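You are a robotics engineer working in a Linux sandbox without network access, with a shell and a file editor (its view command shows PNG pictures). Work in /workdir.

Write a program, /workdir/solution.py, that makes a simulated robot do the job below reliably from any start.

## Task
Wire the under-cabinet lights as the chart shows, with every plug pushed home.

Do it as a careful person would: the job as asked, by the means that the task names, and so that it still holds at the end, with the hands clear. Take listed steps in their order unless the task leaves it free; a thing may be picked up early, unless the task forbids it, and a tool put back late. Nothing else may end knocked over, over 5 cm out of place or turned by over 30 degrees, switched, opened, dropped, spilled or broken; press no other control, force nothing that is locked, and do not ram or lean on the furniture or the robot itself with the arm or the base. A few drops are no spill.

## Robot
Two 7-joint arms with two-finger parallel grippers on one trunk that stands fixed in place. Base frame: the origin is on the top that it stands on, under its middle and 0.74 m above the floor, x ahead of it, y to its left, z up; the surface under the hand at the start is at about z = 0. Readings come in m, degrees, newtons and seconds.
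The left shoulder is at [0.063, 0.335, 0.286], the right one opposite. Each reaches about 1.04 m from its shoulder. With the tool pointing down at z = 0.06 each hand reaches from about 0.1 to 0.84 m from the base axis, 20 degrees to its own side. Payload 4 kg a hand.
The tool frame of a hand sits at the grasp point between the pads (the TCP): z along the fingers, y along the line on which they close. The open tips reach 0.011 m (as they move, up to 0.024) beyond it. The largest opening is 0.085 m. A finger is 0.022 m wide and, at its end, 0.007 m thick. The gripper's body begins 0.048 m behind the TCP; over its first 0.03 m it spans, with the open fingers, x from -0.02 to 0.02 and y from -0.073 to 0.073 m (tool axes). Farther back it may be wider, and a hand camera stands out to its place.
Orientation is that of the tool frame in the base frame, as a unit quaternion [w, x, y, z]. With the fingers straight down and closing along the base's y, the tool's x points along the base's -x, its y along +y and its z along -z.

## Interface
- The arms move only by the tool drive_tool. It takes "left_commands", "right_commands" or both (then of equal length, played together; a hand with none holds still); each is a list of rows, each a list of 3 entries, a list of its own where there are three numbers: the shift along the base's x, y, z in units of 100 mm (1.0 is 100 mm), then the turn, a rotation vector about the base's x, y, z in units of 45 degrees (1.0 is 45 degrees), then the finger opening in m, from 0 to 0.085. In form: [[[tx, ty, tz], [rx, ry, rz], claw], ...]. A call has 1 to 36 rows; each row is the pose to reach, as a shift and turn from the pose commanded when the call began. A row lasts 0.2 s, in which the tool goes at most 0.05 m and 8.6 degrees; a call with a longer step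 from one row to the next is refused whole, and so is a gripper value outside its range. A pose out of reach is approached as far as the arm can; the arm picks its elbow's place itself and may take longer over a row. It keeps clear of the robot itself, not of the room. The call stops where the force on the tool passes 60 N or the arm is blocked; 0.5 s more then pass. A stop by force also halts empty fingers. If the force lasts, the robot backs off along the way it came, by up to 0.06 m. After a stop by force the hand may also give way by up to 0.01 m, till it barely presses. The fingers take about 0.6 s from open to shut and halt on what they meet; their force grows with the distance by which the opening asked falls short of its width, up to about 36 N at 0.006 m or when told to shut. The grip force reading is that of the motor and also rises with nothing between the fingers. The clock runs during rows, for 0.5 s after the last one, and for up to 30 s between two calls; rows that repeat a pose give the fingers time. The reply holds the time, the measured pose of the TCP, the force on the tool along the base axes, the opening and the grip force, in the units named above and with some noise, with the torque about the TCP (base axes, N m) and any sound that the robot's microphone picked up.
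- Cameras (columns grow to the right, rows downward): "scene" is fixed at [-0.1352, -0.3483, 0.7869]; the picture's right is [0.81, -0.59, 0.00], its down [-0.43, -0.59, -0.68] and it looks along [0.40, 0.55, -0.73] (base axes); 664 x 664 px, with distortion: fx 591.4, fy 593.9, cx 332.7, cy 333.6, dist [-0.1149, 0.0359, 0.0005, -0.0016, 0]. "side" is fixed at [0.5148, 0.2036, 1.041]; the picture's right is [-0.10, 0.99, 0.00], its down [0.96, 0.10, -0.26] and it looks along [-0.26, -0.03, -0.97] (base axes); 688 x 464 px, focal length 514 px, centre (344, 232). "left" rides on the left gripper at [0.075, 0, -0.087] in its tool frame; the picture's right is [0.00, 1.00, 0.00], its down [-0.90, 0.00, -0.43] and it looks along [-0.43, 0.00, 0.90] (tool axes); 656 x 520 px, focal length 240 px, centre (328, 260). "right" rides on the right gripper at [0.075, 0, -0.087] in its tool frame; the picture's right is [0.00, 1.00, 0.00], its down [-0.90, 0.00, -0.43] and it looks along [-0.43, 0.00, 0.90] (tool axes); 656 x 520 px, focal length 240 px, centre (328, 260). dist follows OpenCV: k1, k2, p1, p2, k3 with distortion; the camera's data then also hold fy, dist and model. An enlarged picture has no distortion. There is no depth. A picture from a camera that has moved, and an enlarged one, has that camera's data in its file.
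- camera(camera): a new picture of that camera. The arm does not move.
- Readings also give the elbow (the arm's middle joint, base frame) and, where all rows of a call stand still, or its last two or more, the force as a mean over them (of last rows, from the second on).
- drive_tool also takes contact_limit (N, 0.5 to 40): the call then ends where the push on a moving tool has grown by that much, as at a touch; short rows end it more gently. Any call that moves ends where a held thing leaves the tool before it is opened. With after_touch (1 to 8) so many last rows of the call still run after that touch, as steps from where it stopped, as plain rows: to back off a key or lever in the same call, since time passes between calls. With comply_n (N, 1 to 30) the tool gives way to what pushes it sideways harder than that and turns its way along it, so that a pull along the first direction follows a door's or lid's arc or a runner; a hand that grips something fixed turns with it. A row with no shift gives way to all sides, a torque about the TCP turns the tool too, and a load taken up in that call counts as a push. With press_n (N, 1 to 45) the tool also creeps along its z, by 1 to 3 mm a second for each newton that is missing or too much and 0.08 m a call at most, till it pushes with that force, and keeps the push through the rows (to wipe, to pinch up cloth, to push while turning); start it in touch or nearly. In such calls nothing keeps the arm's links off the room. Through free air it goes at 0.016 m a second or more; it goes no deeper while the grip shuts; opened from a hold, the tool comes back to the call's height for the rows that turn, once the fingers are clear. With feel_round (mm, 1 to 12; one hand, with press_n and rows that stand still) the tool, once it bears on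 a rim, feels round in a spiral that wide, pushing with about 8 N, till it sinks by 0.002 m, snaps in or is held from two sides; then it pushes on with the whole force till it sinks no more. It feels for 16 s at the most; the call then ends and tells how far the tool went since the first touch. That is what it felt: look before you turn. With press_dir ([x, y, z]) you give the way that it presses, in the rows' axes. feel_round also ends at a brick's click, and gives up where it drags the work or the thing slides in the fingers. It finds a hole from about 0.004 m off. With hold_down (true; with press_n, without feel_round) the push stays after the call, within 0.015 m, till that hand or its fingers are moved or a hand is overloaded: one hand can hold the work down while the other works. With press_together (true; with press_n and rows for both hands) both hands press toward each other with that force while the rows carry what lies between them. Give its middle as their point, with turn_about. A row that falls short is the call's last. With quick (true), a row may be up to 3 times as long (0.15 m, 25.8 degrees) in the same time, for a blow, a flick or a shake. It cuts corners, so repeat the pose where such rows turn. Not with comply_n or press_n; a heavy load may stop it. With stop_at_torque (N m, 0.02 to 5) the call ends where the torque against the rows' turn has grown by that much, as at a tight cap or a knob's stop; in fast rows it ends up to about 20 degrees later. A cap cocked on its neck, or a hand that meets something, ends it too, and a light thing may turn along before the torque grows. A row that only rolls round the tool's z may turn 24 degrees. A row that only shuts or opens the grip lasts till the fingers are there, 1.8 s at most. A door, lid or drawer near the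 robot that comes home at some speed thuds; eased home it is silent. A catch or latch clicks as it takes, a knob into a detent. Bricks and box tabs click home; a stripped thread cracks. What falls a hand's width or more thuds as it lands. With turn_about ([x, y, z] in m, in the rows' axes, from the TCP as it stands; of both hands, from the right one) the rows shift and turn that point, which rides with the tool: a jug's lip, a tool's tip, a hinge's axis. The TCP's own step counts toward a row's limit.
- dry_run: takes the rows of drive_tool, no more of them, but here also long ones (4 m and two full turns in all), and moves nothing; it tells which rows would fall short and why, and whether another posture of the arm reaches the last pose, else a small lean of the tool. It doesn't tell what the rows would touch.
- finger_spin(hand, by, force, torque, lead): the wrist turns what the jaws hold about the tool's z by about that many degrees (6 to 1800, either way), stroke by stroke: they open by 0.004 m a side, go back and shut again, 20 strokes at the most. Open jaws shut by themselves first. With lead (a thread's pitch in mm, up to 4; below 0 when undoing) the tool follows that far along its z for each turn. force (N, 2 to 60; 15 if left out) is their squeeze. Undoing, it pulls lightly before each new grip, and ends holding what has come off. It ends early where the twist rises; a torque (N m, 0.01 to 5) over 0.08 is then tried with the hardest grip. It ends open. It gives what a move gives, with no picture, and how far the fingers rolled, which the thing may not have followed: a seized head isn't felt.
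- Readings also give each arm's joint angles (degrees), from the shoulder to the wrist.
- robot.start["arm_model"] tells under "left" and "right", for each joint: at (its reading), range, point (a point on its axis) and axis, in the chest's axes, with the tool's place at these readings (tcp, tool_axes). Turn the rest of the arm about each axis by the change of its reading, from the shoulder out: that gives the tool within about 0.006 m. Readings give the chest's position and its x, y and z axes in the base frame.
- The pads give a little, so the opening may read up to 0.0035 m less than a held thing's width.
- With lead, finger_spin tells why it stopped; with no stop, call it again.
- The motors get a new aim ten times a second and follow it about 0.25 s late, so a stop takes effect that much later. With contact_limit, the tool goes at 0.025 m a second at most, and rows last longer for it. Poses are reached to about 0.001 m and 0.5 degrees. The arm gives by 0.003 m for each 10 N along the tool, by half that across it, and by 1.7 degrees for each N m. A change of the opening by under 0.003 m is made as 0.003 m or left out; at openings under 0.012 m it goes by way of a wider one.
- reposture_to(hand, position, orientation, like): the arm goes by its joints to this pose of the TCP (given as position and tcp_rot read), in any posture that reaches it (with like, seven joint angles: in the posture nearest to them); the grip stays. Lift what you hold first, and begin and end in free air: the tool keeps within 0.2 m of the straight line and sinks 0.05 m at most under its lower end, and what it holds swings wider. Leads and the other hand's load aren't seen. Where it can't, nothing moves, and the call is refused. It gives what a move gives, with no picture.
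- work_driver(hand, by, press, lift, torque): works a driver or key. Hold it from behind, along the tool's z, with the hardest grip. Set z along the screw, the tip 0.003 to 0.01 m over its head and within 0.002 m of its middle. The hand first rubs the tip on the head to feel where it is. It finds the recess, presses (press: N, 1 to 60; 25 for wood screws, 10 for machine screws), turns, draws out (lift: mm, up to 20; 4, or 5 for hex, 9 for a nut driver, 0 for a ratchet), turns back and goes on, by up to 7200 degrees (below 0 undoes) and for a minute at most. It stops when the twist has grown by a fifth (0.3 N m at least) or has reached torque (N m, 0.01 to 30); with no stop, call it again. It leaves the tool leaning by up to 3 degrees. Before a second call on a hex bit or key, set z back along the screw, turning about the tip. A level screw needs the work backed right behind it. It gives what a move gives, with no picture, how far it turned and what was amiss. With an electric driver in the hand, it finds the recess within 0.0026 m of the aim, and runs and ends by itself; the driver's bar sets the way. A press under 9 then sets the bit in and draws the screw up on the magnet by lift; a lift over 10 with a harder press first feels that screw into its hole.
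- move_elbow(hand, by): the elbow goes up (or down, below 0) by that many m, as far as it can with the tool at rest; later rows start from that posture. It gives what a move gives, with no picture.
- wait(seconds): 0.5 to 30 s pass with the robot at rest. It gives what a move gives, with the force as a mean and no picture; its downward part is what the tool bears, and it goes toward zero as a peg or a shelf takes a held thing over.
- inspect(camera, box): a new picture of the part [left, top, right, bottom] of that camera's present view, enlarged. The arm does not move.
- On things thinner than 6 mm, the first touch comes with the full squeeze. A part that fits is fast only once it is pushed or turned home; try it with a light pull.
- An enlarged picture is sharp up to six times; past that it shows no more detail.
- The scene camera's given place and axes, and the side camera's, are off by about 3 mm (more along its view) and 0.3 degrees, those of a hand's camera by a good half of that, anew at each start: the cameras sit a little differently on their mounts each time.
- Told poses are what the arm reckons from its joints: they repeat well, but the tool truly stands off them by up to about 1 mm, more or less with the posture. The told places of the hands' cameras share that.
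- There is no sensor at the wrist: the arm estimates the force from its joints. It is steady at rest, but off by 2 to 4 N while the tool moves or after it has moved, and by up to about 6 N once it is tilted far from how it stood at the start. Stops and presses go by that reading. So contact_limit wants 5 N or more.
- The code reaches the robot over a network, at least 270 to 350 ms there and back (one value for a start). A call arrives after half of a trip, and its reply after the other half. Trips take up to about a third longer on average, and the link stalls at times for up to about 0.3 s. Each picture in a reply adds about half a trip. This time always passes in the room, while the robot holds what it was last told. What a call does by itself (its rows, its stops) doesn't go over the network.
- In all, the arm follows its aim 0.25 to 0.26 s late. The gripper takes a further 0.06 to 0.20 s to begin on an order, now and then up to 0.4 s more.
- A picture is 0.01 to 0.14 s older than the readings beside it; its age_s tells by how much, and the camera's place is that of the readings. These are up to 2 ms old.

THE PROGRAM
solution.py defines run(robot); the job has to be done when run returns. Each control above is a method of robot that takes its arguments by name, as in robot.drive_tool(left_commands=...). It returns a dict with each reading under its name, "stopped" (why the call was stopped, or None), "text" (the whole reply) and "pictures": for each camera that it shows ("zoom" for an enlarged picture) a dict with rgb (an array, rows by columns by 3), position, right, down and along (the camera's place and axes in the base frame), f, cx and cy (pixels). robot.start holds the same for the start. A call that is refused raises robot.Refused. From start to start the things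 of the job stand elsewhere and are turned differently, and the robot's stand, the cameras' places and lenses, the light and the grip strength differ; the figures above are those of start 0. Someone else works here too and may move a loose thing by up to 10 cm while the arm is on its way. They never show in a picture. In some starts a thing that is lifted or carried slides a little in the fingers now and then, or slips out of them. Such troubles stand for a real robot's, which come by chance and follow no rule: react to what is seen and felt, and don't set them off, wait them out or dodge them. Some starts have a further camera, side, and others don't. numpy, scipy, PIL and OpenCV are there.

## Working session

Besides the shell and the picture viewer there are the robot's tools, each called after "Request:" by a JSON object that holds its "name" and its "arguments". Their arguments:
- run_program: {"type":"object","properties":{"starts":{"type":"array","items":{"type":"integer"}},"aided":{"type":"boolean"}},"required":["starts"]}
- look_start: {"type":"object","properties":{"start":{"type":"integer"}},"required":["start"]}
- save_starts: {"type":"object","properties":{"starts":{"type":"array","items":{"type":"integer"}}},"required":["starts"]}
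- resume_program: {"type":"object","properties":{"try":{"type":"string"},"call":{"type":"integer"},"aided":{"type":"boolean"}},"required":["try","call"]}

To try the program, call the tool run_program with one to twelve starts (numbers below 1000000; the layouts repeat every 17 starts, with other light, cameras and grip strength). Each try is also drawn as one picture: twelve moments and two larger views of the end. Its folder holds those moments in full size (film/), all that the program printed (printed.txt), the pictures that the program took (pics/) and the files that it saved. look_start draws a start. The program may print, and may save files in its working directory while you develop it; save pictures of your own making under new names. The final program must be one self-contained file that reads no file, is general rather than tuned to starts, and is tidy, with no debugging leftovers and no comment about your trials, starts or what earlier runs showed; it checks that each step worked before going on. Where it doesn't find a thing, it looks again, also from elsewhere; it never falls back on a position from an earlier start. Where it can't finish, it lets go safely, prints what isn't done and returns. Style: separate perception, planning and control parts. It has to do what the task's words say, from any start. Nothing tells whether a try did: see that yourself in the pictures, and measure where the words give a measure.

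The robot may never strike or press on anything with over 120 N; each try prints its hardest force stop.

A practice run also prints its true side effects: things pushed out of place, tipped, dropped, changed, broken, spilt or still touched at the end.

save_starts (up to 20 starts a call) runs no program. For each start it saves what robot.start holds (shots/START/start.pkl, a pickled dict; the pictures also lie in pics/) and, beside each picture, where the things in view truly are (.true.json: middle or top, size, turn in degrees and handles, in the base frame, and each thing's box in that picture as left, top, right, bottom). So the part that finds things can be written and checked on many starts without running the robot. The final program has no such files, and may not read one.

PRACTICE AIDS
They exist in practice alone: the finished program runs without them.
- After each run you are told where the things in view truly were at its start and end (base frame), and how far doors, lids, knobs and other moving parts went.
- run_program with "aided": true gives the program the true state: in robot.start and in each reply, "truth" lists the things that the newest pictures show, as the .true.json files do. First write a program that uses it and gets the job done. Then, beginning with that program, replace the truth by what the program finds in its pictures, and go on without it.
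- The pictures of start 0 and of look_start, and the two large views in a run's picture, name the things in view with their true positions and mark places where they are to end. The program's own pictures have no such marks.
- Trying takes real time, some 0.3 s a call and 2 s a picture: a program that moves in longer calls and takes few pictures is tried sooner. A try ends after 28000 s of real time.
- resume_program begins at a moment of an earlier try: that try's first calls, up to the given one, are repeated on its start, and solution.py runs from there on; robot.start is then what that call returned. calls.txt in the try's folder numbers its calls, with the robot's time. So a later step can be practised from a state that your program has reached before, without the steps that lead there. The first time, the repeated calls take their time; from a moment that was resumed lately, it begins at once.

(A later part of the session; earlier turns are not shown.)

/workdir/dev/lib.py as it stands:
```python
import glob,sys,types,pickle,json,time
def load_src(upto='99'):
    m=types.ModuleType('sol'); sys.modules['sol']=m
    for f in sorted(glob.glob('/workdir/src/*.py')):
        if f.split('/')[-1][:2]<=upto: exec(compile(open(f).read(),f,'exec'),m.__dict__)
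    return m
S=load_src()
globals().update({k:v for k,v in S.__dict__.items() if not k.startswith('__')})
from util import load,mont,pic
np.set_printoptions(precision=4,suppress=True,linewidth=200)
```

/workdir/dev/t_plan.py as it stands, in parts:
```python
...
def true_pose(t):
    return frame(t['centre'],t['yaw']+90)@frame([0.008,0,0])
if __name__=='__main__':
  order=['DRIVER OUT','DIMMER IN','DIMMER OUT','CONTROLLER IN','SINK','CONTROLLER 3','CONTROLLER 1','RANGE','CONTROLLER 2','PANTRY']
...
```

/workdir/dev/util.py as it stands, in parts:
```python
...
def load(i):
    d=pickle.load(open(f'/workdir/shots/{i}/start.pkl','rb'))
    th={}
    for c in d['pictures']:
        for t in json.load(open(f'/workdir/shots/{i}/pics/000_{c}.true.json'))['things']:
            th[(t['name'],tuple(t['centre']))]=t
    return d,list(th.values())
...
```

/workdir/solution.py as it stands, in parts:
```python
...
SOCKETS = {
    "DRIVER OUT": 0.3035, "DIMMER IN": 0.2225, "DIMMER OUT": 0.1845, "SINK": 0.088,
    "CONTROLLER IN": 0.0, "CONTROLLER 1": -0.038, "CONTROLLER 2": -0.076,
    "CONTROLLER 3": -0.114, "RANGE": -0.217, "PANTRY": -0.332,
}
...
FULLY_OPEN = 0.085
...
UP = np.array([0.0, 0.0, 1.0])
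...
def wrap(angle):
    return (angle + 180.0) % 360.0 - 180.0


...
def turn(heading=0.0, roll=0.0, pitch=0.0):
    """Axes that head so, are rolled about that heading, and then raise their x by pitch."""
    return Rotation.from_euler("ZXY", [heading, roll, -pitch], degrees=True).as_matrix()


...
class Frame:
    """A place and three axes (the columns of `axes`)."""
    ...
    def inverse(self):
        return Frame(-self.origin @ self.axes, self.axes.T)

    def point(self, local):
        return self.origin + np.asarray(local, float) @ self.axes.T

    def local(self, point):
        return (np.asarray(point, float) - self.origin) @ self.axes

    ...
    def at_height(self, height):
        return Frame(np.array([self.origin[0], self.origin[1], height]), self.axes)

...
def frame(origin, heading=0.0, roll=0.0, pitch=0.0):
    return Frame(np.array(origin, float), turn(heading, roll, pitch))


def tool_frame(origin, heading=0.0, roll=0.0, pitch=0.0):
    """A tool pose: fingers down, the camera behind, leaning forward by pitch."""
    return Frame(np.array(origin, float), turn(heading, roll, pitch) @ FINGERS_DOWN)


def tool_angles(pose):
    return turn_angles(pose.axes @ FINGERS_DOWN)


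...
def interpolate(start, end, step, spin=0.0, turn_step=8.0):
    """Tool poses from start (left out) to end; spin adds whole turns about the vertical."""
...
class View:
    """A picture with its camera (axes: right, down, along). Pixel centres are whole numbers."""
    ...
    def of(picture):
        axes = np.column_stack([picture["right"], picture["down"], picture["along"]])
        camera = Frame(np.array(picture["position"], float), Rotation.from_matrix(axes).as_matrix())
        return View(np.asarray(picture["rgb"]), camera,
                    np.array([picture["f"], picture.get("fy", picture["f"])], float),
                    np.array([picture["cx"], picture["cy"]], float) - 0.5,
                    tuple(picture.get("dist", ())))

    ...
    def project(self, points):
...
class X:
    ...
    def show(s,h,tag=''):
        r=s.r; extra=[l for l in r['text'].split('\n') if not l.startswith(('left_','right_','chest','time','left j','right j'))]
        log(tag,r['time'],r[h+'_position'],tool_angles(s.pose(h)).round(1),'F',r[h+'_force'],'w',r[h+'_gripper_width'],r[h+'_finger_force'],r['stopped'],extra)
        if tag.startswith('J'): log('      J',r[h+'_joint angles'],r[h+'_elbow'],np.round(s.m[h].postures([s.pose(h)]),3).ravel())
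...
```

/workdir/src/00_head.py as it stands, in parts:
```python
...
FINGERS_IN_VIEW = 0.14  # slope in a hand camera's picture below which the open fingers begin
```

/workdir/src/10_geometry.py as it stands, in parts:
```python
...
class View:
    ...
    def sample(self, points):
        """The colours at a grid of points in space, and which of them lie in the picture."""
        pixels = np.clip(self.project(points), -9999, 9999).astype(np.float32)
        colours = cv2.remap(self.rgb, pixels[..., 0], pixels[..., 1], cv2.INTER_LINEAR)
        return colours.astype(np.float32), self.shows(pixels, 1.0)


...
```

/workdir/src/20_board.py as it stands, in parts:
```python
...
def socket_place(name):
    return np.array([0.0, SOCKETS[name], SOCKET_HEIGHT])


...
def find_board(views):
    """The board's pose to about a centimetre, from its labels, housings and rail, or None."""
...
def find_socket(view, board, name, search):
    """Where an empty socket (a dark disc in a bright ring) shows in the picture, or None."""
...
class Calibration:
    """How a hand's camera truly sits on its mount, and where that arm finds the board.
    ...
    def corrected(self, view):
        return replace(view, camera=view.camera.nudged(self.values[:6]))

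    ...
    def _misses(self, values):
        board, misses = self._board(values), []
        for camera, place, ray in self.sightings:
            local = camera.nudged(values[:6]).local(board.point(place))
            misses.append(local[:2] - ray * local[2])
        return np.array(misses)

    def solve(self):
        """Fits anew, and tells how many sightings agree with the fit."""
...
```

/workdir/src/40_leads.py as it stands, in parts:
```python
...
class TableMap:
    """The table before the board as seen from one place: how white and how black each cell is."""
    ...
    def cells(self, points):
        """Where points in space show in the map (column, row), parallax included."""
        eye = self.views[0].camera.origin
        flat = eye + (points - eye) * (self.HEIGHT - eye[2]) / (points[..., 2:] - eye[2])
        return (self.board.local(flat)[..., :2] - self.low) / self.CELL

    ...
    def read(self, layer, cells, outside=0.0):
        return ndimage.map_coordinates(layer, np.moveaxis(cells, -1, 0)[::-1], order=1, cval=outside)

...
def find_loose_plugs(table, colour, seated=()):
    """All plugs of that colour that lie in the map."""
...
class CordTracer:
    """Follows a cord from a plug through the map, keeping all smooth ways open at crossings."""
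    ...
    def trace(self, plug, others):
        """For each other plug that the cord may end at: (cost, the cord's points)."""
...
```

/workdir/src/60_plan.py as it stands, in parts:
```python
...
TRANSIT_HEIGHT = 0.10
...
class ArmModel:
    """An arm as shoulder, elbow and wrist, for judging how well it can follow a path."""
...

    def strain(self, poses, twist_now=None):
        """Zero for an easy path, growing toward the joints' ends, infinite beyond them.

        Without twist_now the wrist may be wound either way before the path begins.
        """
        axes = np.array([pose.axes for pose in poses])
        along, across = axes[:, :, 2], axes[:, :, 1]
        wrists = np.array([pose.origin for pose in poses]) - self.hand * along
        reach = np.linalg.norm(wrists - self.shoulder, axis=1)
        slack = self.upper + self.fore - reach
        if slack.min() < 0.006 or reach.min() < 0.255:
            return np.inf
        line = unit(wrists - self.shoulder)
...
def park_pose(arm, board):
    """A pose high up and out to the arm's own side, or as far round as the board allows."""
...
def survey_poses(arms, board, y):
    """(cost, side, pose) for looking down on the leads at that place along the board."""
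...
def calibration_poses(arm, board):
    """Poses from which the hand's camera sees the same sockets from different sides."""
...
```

```bash
cd /workdir; cat > src/70_hand.py <<'E'
# =============================================================================
# Control: one hand
# =============================================================================

class Setback(Exception):
    """A step did not work out, and has to be planned anew from a fresh look."""


class Hand:
    """One arm with its gripper and camera."""
    ROWS_A_CALL = 21

    def __init__(self, robot, side, arm, board):
        self.robot, self.side, self.arm = robot, side, arm
        self.calibration = Calibration(board)
        self.readings = robot.start
        self.opening = FULLY_OPEN
        self.wide_view = View.of(robot.start["pictures"][side])
        self.mount = self.pose.inverse() @ self.wide_view.camera

    @property
    def pose(self):
        w, x, y, z = self.readings[f"{self.side}_tcp_rot"]
        return Frame(np.array(self.readings[f"{self.side}_position"]), Rotation.from_quat([x, y, z, w]).as_matrix())

    @property
    def force(self):
        return np.array(self.readings[f"{self.side}_force"])

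    @property
    def width(self):
        return self.readings[f"{self.side}_gripper_width"]

    @property
    def twist(self):
        return self.arm.twist_sign * self.readings[f"{self.side}_joint angles"][6]

    def _drive(self, base, poses, **options):
        rows = [[((pose.origin - base.origin) / 0.1).tolist(),
                 (Rotation.from_matrix(pose.axes @ base.axes.T).as_rotvec(degrees=True) / 45).tolist(),
                 self.opening] for pose in poses]
        self.readings = self.robot.drive_tool(**{f"{self.side}_commands": rows}, **options)
        return not self.readings["stopped"] and "out of reach" not in self.readings["text"]

    def follow(self, path, **options):
        """Drives through these poses, and tells whether it came to the last."""
        base = self.pose
        poses = [pose for start, end in zip([base, *path], path) for pose in interpolate(start, end, 0.045, 0.0, 8.3)]
        for first in range(0, len(poses), self.ROWS_A_CALL):
            part = poses[first:first + self.ROWS_A_CALL]
            if not self._drive(base, part, **options):
                return False
            base = part[-1]
        return True

    def move(self, goal, step=0.02, **options):
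        """Goes straight to the goal and comes to rest there."""
        return self.follow([*interpolate(self.pose, goal, step), goal], **options)

    def stay(self, rows, **options):
        return self._drive(self.pose, [self.pose] * rows, **options)

    def set_opening(self, opening):
        self.opening = opening
        self.stay(3)

    def travel(self, goal, then=(), opening=None):
        """Goes through free air to the goal, with the wrist wound so that the poses in `then` can follow."""
        self.opening = self.opening if opening is None else opening
        for _ in range(2):
            route = plan_route(self.arm, self.pose, self.twist, goal, then)
            if route is not None and self.follow([*route, goal]):
                return
            self.move(self.pose.at_height(max(self.pose.origin[2], TRANSIT_HEIGHT)))
        raise Setback(f"the {self.side} hand found no way to {goal.origin.round(2)}")

    def picture(self, box=None):
        """A view as the robot tells it, enlarged to the box if there is one."""
        if box is None:
            return View.of(self.robot.camera(camera=self.side)["pictures"][self.side])
        return View.of(self.robot.inspect(camera=self.side, box=[int(round(edge)) for edge in box])["pictures"]["zoom"])

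    def picture_of(self, points, margin):
        """A view as the robot tells it, enlarged to these points and a margin round them."""
        wide = replace(self.wide_view, camera=self.pose @ self.mount)
        pixels = wide.project(np.array(points))
        border = margin * wide.focal / wide.camera.local(np.array(points))[:, 2].min()
        low, high = pixels.min(axis=0) - border, pixels.max(axis=0) + border
        half = wide.size / 2 * np.clip(np.max((high - low) / wide.size), 1 / 5, 1)
        centre = np.clip((low + high) / 2, half, wide.size - half)
        return self.picture([*(centre - half), *(centre + half)])

    def look_at(self, points, margin):
        return self.calibration.corrected(self.picture_of(points, margin))

    def look_down(self):
        """Views that together show all that lies on the near side of the fingers."""
        (width, height), centre = self.wide_view.size, self.wide_view.centre
        rows = centre[1] + FINGERS_IN_VIEW * self.wide_view.focal[1]
        columns = rows * width / height
        return [self.calibration.corrected(self.picture([left, 0, left + columns, rows]))
                for left in (0, width - columns)]

    def sight_sockets(self, told_view, names, search):
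        """Adds the sockets in the view to the calibration, and gives their pixels."""
        view, board = self.calibration.corrected(told_view), self.calibration.board
        pixels = {name: find_socket(view, board, name, search) for name in names}
        pixels = {name: pixel for name, pixel in pixels.items() if pixel is not None}
        for name, pixel in pixels.items():
            self.calibration.add(told_view, name, pixel)
        self.calibration.solve()
        return pixels

    def calibrate(self, taken=()):
        name, poses = calibration_poses(self.arm, self.calibration.board)
        names = [other for other, y in SOCKETS.items() if abs(y - SOCKETS[name]) < 0.045 and other not in taken]
        self.travel(poses[0], poses[1:], FULLY_OPEN)
        for pose in poses:
            self.move(pose, 0.04)
            places = self.calibration.board.point([socket_place(name) for name in names])
            self.sight_sockets(self.picture_of(places, 0.016), names, 0.012)
        return self.calibration.solve() >= 5


E
cat >> src/60_plan.py <<'E'
def plan_route(arm, start, twist, goal, then=()):
    """The easiest way through free air to the goal, directly or by a stop in easy reach, or None."""
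    def cost_of(route):
        return arm.strain([start, *route, *then], twist, known=1) + 0.02 * len(route)

    routes = [arm.route(start, goal, spin) for spin in (0, 360, -360)]
    if min(map(cost_of, routes)) > 3:
        between = (start.origin + goal.origin) / 2 - arm.shoulder
        azimuth = np.degrees(np.arctan2(between[1], between[0]))
        for radius, heading in itertools.product((0.35, 0.5), (tool_angles(start)[0], tool_angles(goal)[0])):
            stop = tool_frame((arm.shoulder + radius * turn(azimuth)[:, 0]) * [1, 1, 0] + 0.2 * UP, heading)
            if arm.board.local(stop.origin)[0] < 0.03:
                routes += [arm.route(start, stop, first) + arm.route(stop, goal, second)
                           for first, second in ((0, 0), (360, 0), (-360, 0), (0, 360), (0, -360))]
    best = min(routes, key=cost_of)
    return best if np.isfinite(cost_of(best)) else None


E
cat > dev/hooks.py <<'E'
# ---- development hooks (never part of the final program) ----
import pickle as _pk, time as _time, traceback as _tb, os as _os
np.set_printoptions(precision=4, suppress=True, linewidth=220)
_LOG = None
def log(*a):
    if _LOG: print(*a, file=_LOG, flush=True)
class DevStop(BaseException): pass
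def _strip(r):
    r = dict(r)
    if r.get('pictures'): r['pictures'] = {k: {kk: vv for kk, vv in p.items() if kk != 'rgb'} for k, p in r['pictures'].items()}
    return r
class Rec:
    def __init__(s, robot):
        s._r = robot; s.start = robot.start; s.Refused = robot.Refused; s.calls = [('start', {}, _strip(robot.start))]; s.truth = robot.start.get('truth'); s.npic = 0
    def __getattr__(s, name):
        def call(**kw):
            try: r = getattr(s._r, name)(**kw)
            except s.Refused as e:
                log('   REFUSED', name, e); s.calls.append((name, kw, str(e))); raise
            s.calls.append((name, kw, _strip(r)))
            n = len(s.calls) - 1
            if r.get('pictures'):
                s.truth = r.get('truth'); log(f'   #{n} pic{s.npic}', name, kw); s.npic += len(r['pictures'])
            elif 'left_position' in r:
                h = kw.get('hand') or ('left' if 'left_commands' in kw else 'right')
                q = r[h + '_tcp_rot']; p = Frame(np.array(r[h + '_position']), Rotation.from_quat([*q[1:], q[0]]).as_matrix())
                extra = [l[:200] for l in r['text'].split('\n') if not l.startswith(('left_', 'right_', 'chest', 'time', 'stops so far'))]
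                opts = {k: (np.round(v, 2).tolist() if isinstance(v, list) else v) for k, v in kw.items() if 'commands' not in k}
                log(f'   #{n} t{r["time"]}', h[0], len(kw.get(h + '_commands', [])), opts or '', p.origin, tool_angles(p).round(1), 'F', r[h + '_force'], 'w', r[h + '_gripper_width'], 'j7', r[h + '_joint angles'][6], extra or '')
            return r
        return call
def spy(owner, name, show):
    g = globals(); f = g[name] if owner is None else getattr(owner, name)
    def wrapped(*a, **k):
        t = _time.process_time()
        try: out = f(*a, **k)
        except Exception as e:
            log(name, 'raised', repr(e)); raise
        try:
            s = show(out, *a, **k)
            if s is not None: log(f'{name} [{_time.process_time() - t:.1f}s]', s)
        except Exception: log(name, 'spy failed', _tb.format_exc())
        return out
    if owner is None: g[name] = wrapped
    else: setattr(owner, name, wrapped)
REC = None
def true_plugs():
    return [frame(t['centre'], t['yaw'] + 90) @ frame([0.008, 0, 0]) for t in (REC.truth or []) if 'plug' in t['name']]
def vs_truth(pose):
    T = true_plugs()
    if not T: return ''
    t = min(T, key=lambda t: np.linalg.norm(t.origin - pose.origin))
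    return f'err {(pose.point([-0.008,0,0]) - t.point([-0.008,0,0])) @ pose.axes * 1000} dh {wrap(pose.heading - t.heading):.1f}'
_run = run
def run(robot):
    global _LOG, REC
    _LOG = open(getattr(robot, 'log_name', 'log.txt') if 'Replay' in type(robot).__name__ else 'log.txt', 'w'); REC = Rec(robot)
    try: _run(REC)
    except DevStop: pass
    except Exception: log(_tb.format_exc()); print(_tb.format_exc())
    finally:
        log('cpu', _time.process_time())
        if 'Replay' not in type(robot).__name__: _pk.dump(REC.calls, open('rec.pkl', 'wb'))
E
cat > dev/build.sh <<'E'
#!/bin/bash
# build.sh            -> final program
# build.sh a.py b.py  -> program + dev files appended
cd /workdir
cat src/*.py > solution.py
for f in "$@"; do cat dev/$f >> solution.py; done
python3 -c "import ast;ast.parse(open('/workdir/solution.py').read())" && wc -l solution.py
E
chmod +x dev/build.sh
cat > dev/e4.py <<'E'
def run(robot):
    board = find_board([View.of(p) for p in robot.start['pictures'].values()])
    chest = Frame(np.array(robot.start['chest position']), np.array(robot.start['chest axes']).T)
    arms = {h: ArmModel(robot.start['arm_model'][h], chest) for h in ('left', 'right')}
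    for h, o in (('left', 'right'), ('right', 'left')):
        arms[h].board = board
    hands = {h: Hand(robot, h, arms[h], board) for h in arms}
    def park(h):
        place, az = park_pose(arms[h], board)
        best = min((tool_frame(place, hd) for hd in range(-180, 180, 30)), key=lambda p: (lambda r: np.inf if r is None else len(r) + 50*arms[h].strain([p]))(plan_route(arms[h], hands[h].pose, hands[h].twist, p)))
        hands[h].travel(best, (), FULLY_OPEN)
    out = {}
    for h, o in (('left', 'right'), ('right', 'left')):
        park(o)
        ok = hands[h].calibrate(); c = hands[h].calibration
        log('CAL', h, ok, len(c.sightings), c.solve(), c.values * 1000, c.board.origin, c.board.heading, np.abs(c._misses(c.values)).max() * 1000)
        arms[h].avoid = park_pose(arms[o], board)[0]
        y = 0.15 if h == 'left' else -0.15
        pose = survey_poses({h: arms[h]}, board, y)[0][2]
        hands[h].travel(pose)
        views = hands[h].look_down()
        out[h] = (views, c.board, robot.truth)
        arms[h].avoid = None
    _pk.dump({h: ([(v.rgb, v.camera.origin, v.camera.axes, v.focal, v.centre) for v in vs], (b.origin, b.axes), t) for h, (vs, b, t) in out.items()}, open('survey.pkl', 'wb'))
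E
python3 - <<'E'
import re
p='/workdir/src/60_plan.py'; s=open(p).read()
s=s.replace('''    def strain(self, poses, twist_now=None):
        """Zero for an easy path, growing toward the joints' ends, infinite beyond them.

        Without twist_now the wrist may be wound either way before the path begins.
        """''','''    def strain(self, poses, twist_now=None):
        """Zero for an easy path, growing toward the joints' ends, infinite beyond them.

        With twist_now the arm stands at the first pose; without, its wrist may be wound either way.
        """''')
s=s.replace(", twist, known=1)",", twist)")
open(p,'w').write(s)
E
dev/build.sh e4.py hooks.py
```

```text
1082 solution.py
```

Request:
{"name": "run_program", "arguments": {"starts": [0,9,8], "aided": true}}

```text
start 0: the program ran to its end; ended at 53 s after 28 calls; force stops 0; side effects: none; picture: runs/006_start0/film.png
truly, at the start (base frame, m): black link lead middle [0.279, 0.479, 0.002]; black plug middle [0.391, 0.485, 0.006], turned -101.0 degrees; black plug middle [0.38, 0.43, 0.006], turned -101.0 degrees; black link lead middle [0.215, 0.2, 0.003]; black plug middle [0.32, 0.237, 0.006], turned -85.0 degrees; black plug middle [0.325, 0.182, 0.006], turned -84.0 degrees; white link lead middle [0.251, 0.107, 0.003]; white plug middle [0.362, 0.113, 0.006], turned -102.0 degrees; white plug middle [0.351, 0.059, 0.006], turned -102.0 degrees; white link lead middle [0.187, -0.021, 0.003]; white plug middle [0.303, -0.011, 0.006], turned -95.0 degrees; white plug middle [0.286, -0.07, 0.006], turned -104.0 degrees; white link lead middle [0.191, -0.141, 0.002]; white plug middle [0.303, -0.155, 0.006], turned -110.0 degrees; white plug middle [0.281, -0.207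, 0.006], turned -113.0 degrees; wiring chart middle [0.676, 0.106, 0.133], turned -92.0 degrees
truly, at the end (base frame, m): black link lead middle [0.279, 0.479, 0.002]; black plug middle [0.391, 0.485, 0.006], turned -101.0 degrees; black plug middle [0.38, 0.43, 0.006], turned -101.0 degrees; black link lead middle [0.215, 0.2, 0.003]; black plug middle [0.32, 0.237, 0.006], turned -85.0 degrees; black plug middle [0.325, 0.182, 0.006], turned -84.0 degrees; white link lead middle [0.251, 0.107, 0.003]; white plug middle [0.362, 0.113, 0.006], turned -102.0 degrees; white plug middle [0.351, 0.059, 0.006], turned -102.0 degrees; white link lead middle [0.187, -0.021, 0.003]; white plug middle [0.303, -0.011, 0.006], turned -95.0 degrees; white plug middle [0.286, -0.07, 0.006], turned -104.0 degrees; white link lead middle [0.191, -0.141, 0.002]; white plug middle [0.303, -0.155, 0.006], turned -110.0 degrees; white plug middle [0.281, -0.207, 0.006], turned -113.0 degrees; wiring chart middle [0.676, 0.106, 0.133], turned -92.0 degrees

start 9: the program ran to its end; ended at 43 s after 27 calls; force stops 0; side effects: none; picture: runs/006_start9/film.png
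truly, at the start (base frame, m): black link lead middle [0.305, -0.205, 0.002]; black plug middle [0.258, -0.104, 0.006], turned 10.0 degrees; black plug middle [0.314, -0.094, 0.006], turned 10.0 degrees; black link lead middle [0.356, -0.082, 0.002]; black plug middle [0.381, 0.027, 0.006], turned -28.0 degrees; black plug middle [0.43, 0.001, 0.006], turned -28.0 degrees; white link lead middle [0.575, -0.07, 0.002]; white plug middle [0.523, 0.029, 0.006], turned 13.0 degrees; white plug middle [0.578, 0.041, 0.006], turned 12.0 degrees; white link lead middle [0.647, -0.097, 0.004]; white plug middle [0.66, 0.014, 0.006], turned -21.0 degrees; white plug middle [0.712, -0.006, 0.006], turned -21.0 degrees; white link lead middle [0.963, -0.094, 0.002]; white plug middle [0.919, 0.009, 0.006], turned 8.0 degrees; white plug middle [0.974, 0.017, 0.006], turned 8.0 degrees; wiring chart middle [0.562, 0.33, 0.133], turned -1.0 degrees
truly, at the end (base frame, m): black link lead middle [0.305, -0.205, 0.002]; black plug middle [0.258, -0.104, 0.006], turned 10.0 degrees; black plug middle [0.314, -0.094, 0.006], turned 10.0 degrees; black link lead middle [0.356, -0.082, 0.002]; black plug middle [0.381, 0.027, 0.006], turned -28.0 degrees; black plug middle [0.43, 0.001, 0.006], turned -28.0 degrees; white link lead middle [0.575, -0.07, 0.002]; white plug middle [0.523, 0.029, 0.006], turned 13.0 degrees; white plug middle [0.578, 0.041, 0.006], turned 12.0 degrees; white link lead middle [0.647, -0.097, 0.004]; white plug middle [0.66, 0.014, 0.006], turned -21.0 degrees; white plug middle [0.712, -0.006, 0.006], turned -21.0 degrees; white link lead middle [0.963, -0.094, 0.002]; white plug middle [0.919, 0.009, 0.006], turned 8.0 degrees; white plug middle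 [0.974, 0.017, 0.006], turned 8.0 degrees; wiring chart middle [0.562, 0.33, 0.133], turned -1.0 degrees

start 8: the program ran to its end; ended at 48 s after 28 calls; force stops 0; side effects: none; picture: runs/006_start8/film.png
truly, at the start (base frame, m): black link lead middle [0.258, 0.132, 0.006]; black plug middle [0.346, 0.19, 0.006], turned -58.0 degrees; black plug middle [0.375, 0.143, 0.006], turned -58.0 degrees; black link lead middle [0.218, 0.096, 0.002]; black plug middle [0.329, 0.097, 0.006], turned -104.0 degrees; black plug middle [0.316, 0.043, 0.006], turned -104.0 degrees; white link lead middle [0.231, -0.222, 0.003]; white plug middle [0.311, -0.144, 0.006], turned -60.0 degrees; white plug middle [0.339, -0.193, 0.006], turned -61.0 degrees; white link lead middle [0.269, -0.311, 0.003]; white plug middle [0.375, -0.279, 0.006], turned -85.0 degrees; white plug middle [0.38, -0.335, 0.006], turned -86.0 degrees; white link lead middle [0.195, -0.449, 0.002]; white plug middle [0.3, -0.414, 0.006], turned -86.0 degrees; white plug middle [0.304, -0.47, 0.006], turned -86.0 degrees; cable clip carton middle [0.7, -0.59, 0.035], turned -85.0 degrees
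truly, at the end (base frame, m): black link lead middle [0.258, 0.132, 0.006]; black plug middle [0.346, 0.19, 0.006], turned -58.0 degrees; black plug middle [0.375, 0.143, 0.006], turned -58.0 degrees; black link lead middle [0.218, 0.096, 0.002]; black plug middle [0.329, 0.097, 0.006], turned -104.0 degrees; black plug middle [0.316, 0.043, 0.006], turned -104.0 degrees; white link lead middle [0.231, -0.222, 0.003]; white plug middle [0.311, -0.144, 0.006], turned -60.0 degrees; white plug middle [0.339, -0.193, 0.006], turned -61.0 degrees; white link lead middle [0.269, -0.311, 0.003]; white plug middle [0.375, -0.279, 0.006], turned -85.0 degrees; white plug middle [0.38, -0.335, 0.006], turned -86.0 degrees; white link lead middle [0.195, -0.449, 0.002]; white plug middle [0.3, -0.414, 0.006], turned -86.0 degrees; white plug middle [0.304, -0.47, 0.006], turned -86.0 degrees
```

```bash
cd /workdir; cut -c1-200 runs/006_start0/log.txt; grep -h -v '^   #' runs/006_start9/log.txt runs/006_start8/log.txt; grep -h -i "reach\|stop\|lean" runs/006*/log.txt | head
```

```text
   #1 t4.7 r 15  [ 0.2158 -0.5566  0.3398] [-90.    0.    0.2] F [-0.4, 0.9, -0.1] w 0.0853 j7 141.9 ["right joints allow a turn about the tool's z of: [320.0, -30.0]"]
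   #2 t9.8 l 21  [0.4276 0.2762 0.1949] [-166.8   -0.1   -0.1] F [1.1, -0.6, 0.0] w 0.0853 j7 -11.4 ["left joints allow a turn about the tool's z of: [270.0, -230.0]"]
   #3 t14.8 l 21  [0.4109 0.1137 0.1236] [26.2 -0.2  0.2] F [-1.4, -0.6, 0.2] w 0.0853 j7 111.0 ["left joints allow a turn about the tool's z of: [120.0, -360.0]"]
   #4 t17.5 l 9  [0.4048 0.0588 0.0817] [-29.1   0.   -0. ] F [-0.4, 1.3, -0.3] w 0.0853 j7 147.3 ["left joints allow a turn about the tool's z of: [60.0, -360.0]"]
   #5 t18.8 l 2  [0.4046 0.0588 0.0825] [-29.   0.  -0.] F [-0.4, 1.0, -0.5] w 0.0853 j7 147.4 ["left joints allow a turn about the tool's z of: [60.0, -360.0]"]
   #6 pic0 inspect {'camera': 'left', 'box': [260, 260, 400, 371]}
   #7 t21.2 l 5  [0.4148 0.042  0.1615] [ 1.   0.1 -0.1] F [-0.1, -1.1, 0.0] w 0.0853 j7 126.8 ["left joints allow a turn about the tool's z of: [90.0, -360.0]"]
   #8 pic1 inspect {'camera': 'left', 'box': [262, 198, 394, 302]}
   #9 t23.6 l 4  [0.3798 0.0409 0.072 ] [ 0.9 -0.   0.1] F [0.9, -0.7, -0.6] w 0.0853 j7 118.8 ["left joints allow a turn about the tool's z of: [100.0, -360.0]"]
   #10 pic2 inspect {'camera': 'left', 'box': [250, 285, 403, 406]}
   #11 t26.0 l 5  [0.4063 0.0236 0.082 ] [31.3  0.  -0. ] F [0.3, 1.1, -0.1] w 0.0853 j7 97.8 ["left joints allow a turn about the tool's z of: [120.0, -340.0]"]
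   #12 pic3 inspect {'camera': 'left', 'box': [257, 256, 396, 367]}
CAL left True 11 11 [  -1.1801    1.1913    2.1177    0.6356   -1.7353   -2.2684   -1.7856   -1.2958 -794.3425] [0.4322 0.1167 0.    ] 0.2056574991173369 0.13212752204055933
   #13 t29.7 l 11  [0.2955 0.2664 0.3   ] [ 0.9 -0.3 -0. ] F [0.0, -0.7, 0.4] w 0.0853 j7 167.6 ["left joints allow a turn about the tool's z of: [10.0, -360.0]"]
   #14 pic4 inspect {'camera': 'left', 'box': [0, 0, 370, 293]}
   #15 pic5 inspect {'camera': 'left', 'box': [286, 0, 656, 293]}
   #16 t34.4 l 13  [0.2181 0.5553 0.3402] [89.8  0.2 -0. ] F [1.1, -0.5, -0.8] w 0.0853 j7 142.2 ["left joints allow a turn about the tool's z of: [30.0, -320.0]"]
   #17 t39.5 r 21  [0.405  0.0975 0.0823] [-29.    0.2  -0.1] F [-0.3, 1.5, 0.7] w 0.0853 j7 83.9 ["right joints allow a turn about the tool's z of: [310.0, -110.0]"]
   #18 t40.8 r 2  [0.4034 0.0972 0.0825] [-28.9  -0.2  -0.2] F [0.0, 2.8, 0.2] w 0.0853 j7 83.9 ["right joints allow a turn about the tool's z of: [310.0, -110.0]"]
   #19 pic6 inspect {'camera': 'right', 'box': [260, 260, 399, 371]}
   #20 t43.3 r 5  [0.4154 0.0794 0.1621] [ 0.8  0.  -0.1] F [-0.1, 1.6, 0.4] w 0.0853 j7 113.3 ["right joints allow a turn about the tool's z of: [350.0, -80.0]"]
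   #21 pic7 inspect {'camera': 'right', 'box': [261, 194, 392, 298]}
   #22 t45.6 r 4  [0.3792 0.079  0.0709] [ 0.8 -0.1 -0.1] F [0.2, 2.1, -0.6] w 0.0853 j7 105.7 ["right joints allow a turn about the tool's z of: [350.0, -90.0]"]
   #23 pic8 inspect {'camera': 'right', 'box': [249, 286, 403, 407]}
   #24 t48.1 r 5  [0.4052 0.0614 0.0819] [31.2  0.2  0.4] F [-0.3, 1.6, -0.2] w 0.0853 j7 134.6 ["right joints allow a turn about the tool's z of: [360.0, -60.0]"]
   #25 pic9 inspect {'camera': 'right', 'box': [256, 256, 396, 366]}
CAL right True 12 12 [   0.9235    0.3249    4.662     0.4477    1.6586    0.2306   -2.2663   -0.6694 -822.6266] [0.4317 0.1173 0.    ] 0.17737338421881832 0.08327150996666893
   #26 t51.4 r 9  [ 0.301  -0.034   0.3008] [ 1.3 -0.3 -0. ] F [0.7, 1.5, 0.7] w 0.0853 j7 117.3 ["right joints allow a turn about the tool's z of: [310.0, -110.0]"]
   #27 pic10 inspect {'camera': 'right', 'box': [0, 0, 370, 293]}
   #28 pic11 inspect {'camera': 'right', 'box': [286, 0, 656, 293]}
cpu 2.026008471
CAL left True 12 12 [ 0.0532  0.2523 -2.4778  1.489   0.6707 -0.064   1.8781  3.1986 25.7203] [0.5828 0.0819 0.    ] 90.02572029914404 0.1281429067619827
CAL right True 12 12 [ -0.1055   0.6023  -0.6808   0.5724  -0.3094  -0.0432   1.8611   3.0966 128.3149] [0.5829 0.0819 0.    ] 90.12831491061947 0.04123293863233374
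cpu 2.058240544
CAL left True 12 12 [ 1.9125 -1.1043  3.1207 -1.6957 -0.5057 -1.9979 -4.3125  0.9761 24.4713] [ 0.4317 -0.083   0.    ] 0.02447127016337856 0.12699568829557806
CAL right True 12 12 [  0.6807  -0.2778  -0.4557  -1.8937   1.6778   2.0118  -4.1721   1.085  -77.4413] [ 0.4318 -0.0829  0.    ] -0.07744128480032139 0.07270721297272104
cpu 2.088732212
```

```bash
cd /workdir/dev; cat > t_survey.py <<'E'
from lib import *
import sys
from t_plan import true_pose
def draw(table,plugs,cords=(),scale=1):
    ims=[]
    im=np.zeros(table.seen.shape+(3,),np.uint8)
    for v in table.views:
        c,s=v.sample(table.grid); im[s]=c[s]
    im[~table.seen]//=2
    im=np.ascontiguousarray(im[...,::-1])
    lay=np.dstack([table.layers['black'],table.layers['white'],table.layers['white']])*255
    lay=np.ascontiguousarray(lay.astype(np.uint8))
    for p in plugs:
        a,b=table.cells(p.pose.point([0.01,0,0])),table.cells(p.tail)
        cv2.line(im,tuple(np.int32(a)),tuple(np.int32(b)),(0,0,255),1); cv2.circle(im,tuple(np.int32(a)),3,(0,255,0),1)
    for k,c in enumerate(cords):
        cv2.polylines(im,[np.int32(np.round(table.cells(c)))],False,[(255,0,255),(0,200,0),(0,128,255),(255,0,0),(0,255,255)][k%5],1)
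    f=lambda x: np.ascontiguousarray(np.transpose(x,(1,0,2))[::-1,::-1])
    return np.vstack([f(im),f(lay)])
if __name__=='__main__':
  for run in sys.argv[1:]:
    D=pickle.load(open(f'../runs/{run}/survey.pkl','rb'))
    for h,(vs,b,truth) in D.items():
        views=[View(v[0],Frame(v[1],v[2]),v[3],v[4]) for v in vs]; board=Frame(*b)
        t0=time.time()
        table=TableMap(views,board,[(np.array([0.06,0.33]),0.07),(np.array([0.06,-0.33]),0.07),(np.array([0,0.]),0.11)])
        T=[true_pose(t) for t in truth if 'plug' in t['name']]
        allp=[];cords=[]
        for col in ('black','white'):
            t1=time.time()
            P=find_loose_plugs(table,col); allp+=P
            t2=time.time()
            tr=CordTracer(table,col)
            for p in P:
                t=min(T,key=lambda t:np.linalg.norm(t.origin-p.pose.origin))
                e=tr.trace(p,[q for q in P if q is not p])
                best=min((k for k in e if k is not None),key=lambda k:e[k][0],default=None); cords.append(e[best][1])
                print(run,h,col,P.index(p),p.pose.origin,(p.pose.origin-t.origin)@p.pose.axes*1000,round(wrap(p.pose.heading-t.heading),1),{(P.index(k) if k else None):(round(c),round(len(pts)*0.004,3)) for k,(c,pts) in e.items()})
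            print('   t',round(t1-t0,1),round(t2-t1,1),round(time.time()-t2,1))
        cv2.imwrite(f'm_{run}_{h}.png',draw(table,allp,cords))
E
python3 t_survey.py 006_start0 006_start8 006_start9
```

```text
006_start0 left black 0 [0.3896 0.4299 0.006 ] [ 1.4816  1.6846 -0.    ] 1.2 {1: (67, 0.388), None: (9, 0.388)}
006_start0 left black 1 [0.4013 0.4836 0.006 ] [ 2.426   0.5887 -0.    ] 1.2 {0: (69, 0.388), None: (9, 0.388)}
006_start0 left black 2 [0.301  0.2346 0.006 ] [27.0634 -1.7149 -0.    ] -174.8 {None: (118, 0.388)}
   t 0.3 0.5 0.3
006_start0 left white 0 [0.3728 0.1115 0.006 ] [ 2.9403  0.6701 -0.    ] 2.2 {1: (112, 0.388), None: (9, 0.388)}
006_start0 left white 1 [0.3625 0.0516 0.006 ] [ 5.4255 -4.1711 -0.    ] -7.8 {0: (101, 0.388), None: (10, 0.388)}
   t 1.1 0.5 0.2
006_start0 right black 0 [0.3282 0.2403 0.006 ] [0.6878 2.5128 0.    ] 5.2 {1: (70, 0.388), None: (9, 0.388)}
006_start0 right black 1 [0.3345 0.1823 0.006 ] [ 1.5901 -0.4918  0.    ] -5.8 {0: (61, 0.388), None: (9, 0.388)}
   t 0.2 0.8 0.2
006_start0 right white 0 [ 0.3133 -0.0087  0.006 ] [2.2949 2.9856 0.    ] 5.2 {3: (27, 0.376), 2: (67, 0.388), None: (9, 0.388)}
006_start0 right white 1 [0.3626 0.0588 0.006 ] [3.4515 2.1047 0.    ] 2.2 {3: (115, 0.388), None: (9, 0.388)}
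006_start0 right white 2 [ 0.2973 -0.0707  0.006 ] [3.3076 1.8314 0.    ] 4.2 {4: (80, 0.156), 0: (72, 0.388), None: (12, 0.388)}
006_start0 right white 3 [0.3744 0.1126 0.006 ] [4.2529 1.9916 0.    ] 2.2 {0: (28, 0.376), 1: (119, 0.388), None: (10, 0.388)}
006_start0 right white 4 [ 0.3149 -0.1604  0.006 ] [ 5.0429 -0.9773  0.    ] 0.2 {2: (80, 0.156), None: (9, 0.388)}
   t 1.2 0.5 0.6
006_start8 left black 0 [0.3384 0.097  0.006 ] [1.2612 2.2013 0.    ] 4.0 {2: (60, 0.388), 1: (25, 0.384), None: (9, 0.388)}
006_start8 left black 1 [0.3846 0.1476 0.006 ] [ 2.5751 -1.106   0.    ] -2.0 {0: (26, 0.384), 2: (116, 0.352), None: (9, 0.388)}
006_start8 left black 2 [0.3239 0.0391 0.006 ] [ 0.7936 -1.7871  0.    ] -6.0 {0: (56, 0.388), None: (9, 0.388)}
   t 0.2 0.4 0.3
006_start8 left white 0 [ 0.319  -0.1409  0.006 ] [ 0.495  -1.3615  0.    ] 0.0 {None: (9, 0.388)}
   t 1.0 0.5 0.1
006_start8 right black 0 [0.3388 0.0957 0.006 ] [1.939  1.0044 0.    ] 3.9 {None: (8, 0.388)}
006_start8 right black 1 [0.2978 0.0488 0.006 ] [26.979   1.6723  0.    ] 173.9 {None: (122, 0.388)}
006_start8 right black 2 [0.354  0.1978 0.006 ] [ 3.2707  1.9407 -0.    ] 7.9 {0: (16, 0.344), None: (8, 0.388)}
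   t 0.2 0.7 0.3
006_start8 right white 0 [ 0.3902 -0.3358  0.006 ] [ 2.2111 -1.3746  0.    ] -4.1 {2: (32, 0.388), 3: (78, 0.388), None: (10, 0.388)}
006_start8 right white 1 [ 0.3211 -0.1382  0.006 ] [ 3.6066 -0.0328  0.    ] -0.1 {2: (115, 0.388), 3: (141, 0.388), None: (11, 0.388)}
006_start8 right white 2 [ 0.3489 -0.186   0.006 ] [4.0301 1.2635 0.    ] 0.9 {3: (18, 0.332), 1: (115, 0.388), None: (10, 0.388)}
006_start8 right white 3 [ 0.3821 -0.2778  0.006 ] [-0.7653  0.5998  0.    ] 4.9 {2: (20, 0.332), 0: (74, 0.388), None: (10, 0.388)}
   t 1.3 0.6 0.5
006_start9 left black 0 [0.4349 0.0109 0.006 ] [3.0014 0.4499 0.    ] -2.0 {1: (38, 0.228), None: (9, 0.388)}
006_start9 left black 1 [ 0.3108 -0.0831  0.006 ] [3.2746 1.308  0.    ] 0.0 {0: (38, 0.228), None: (9, 0.388)}
   t 0.2 0.5 0.2
   t 1.0 0.5 0.0
006_start9 right black 0 [0.4343 0.0086 0.006 ] [ 0.746  -0.2195  0.    ] -1.9 {None: (48, 0.388)}
   t 0.2 0.3 0.1
006_start9 right white 0 [0.7148 0.0042 0.006 ] [2.5516 1.0313 0.    ] 1.1 {2: (133, 0.388), None: (9, 0.388)}
006_start9 right white 1 [0.5747 0.0522 0.006 ] [3.652  1.0455 0.    ] -1.9 {2: (23, 0.36), None: (10, 0.388)}
006_start9 right white 2 [0.663 0.026 0.006] [4.2908 1.4179 0.    ] 1.1 {1: (21, 0.364), 0: (127, 0.388), None: (10, 0.388)}
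   t 0.6 0.5 0.3
```

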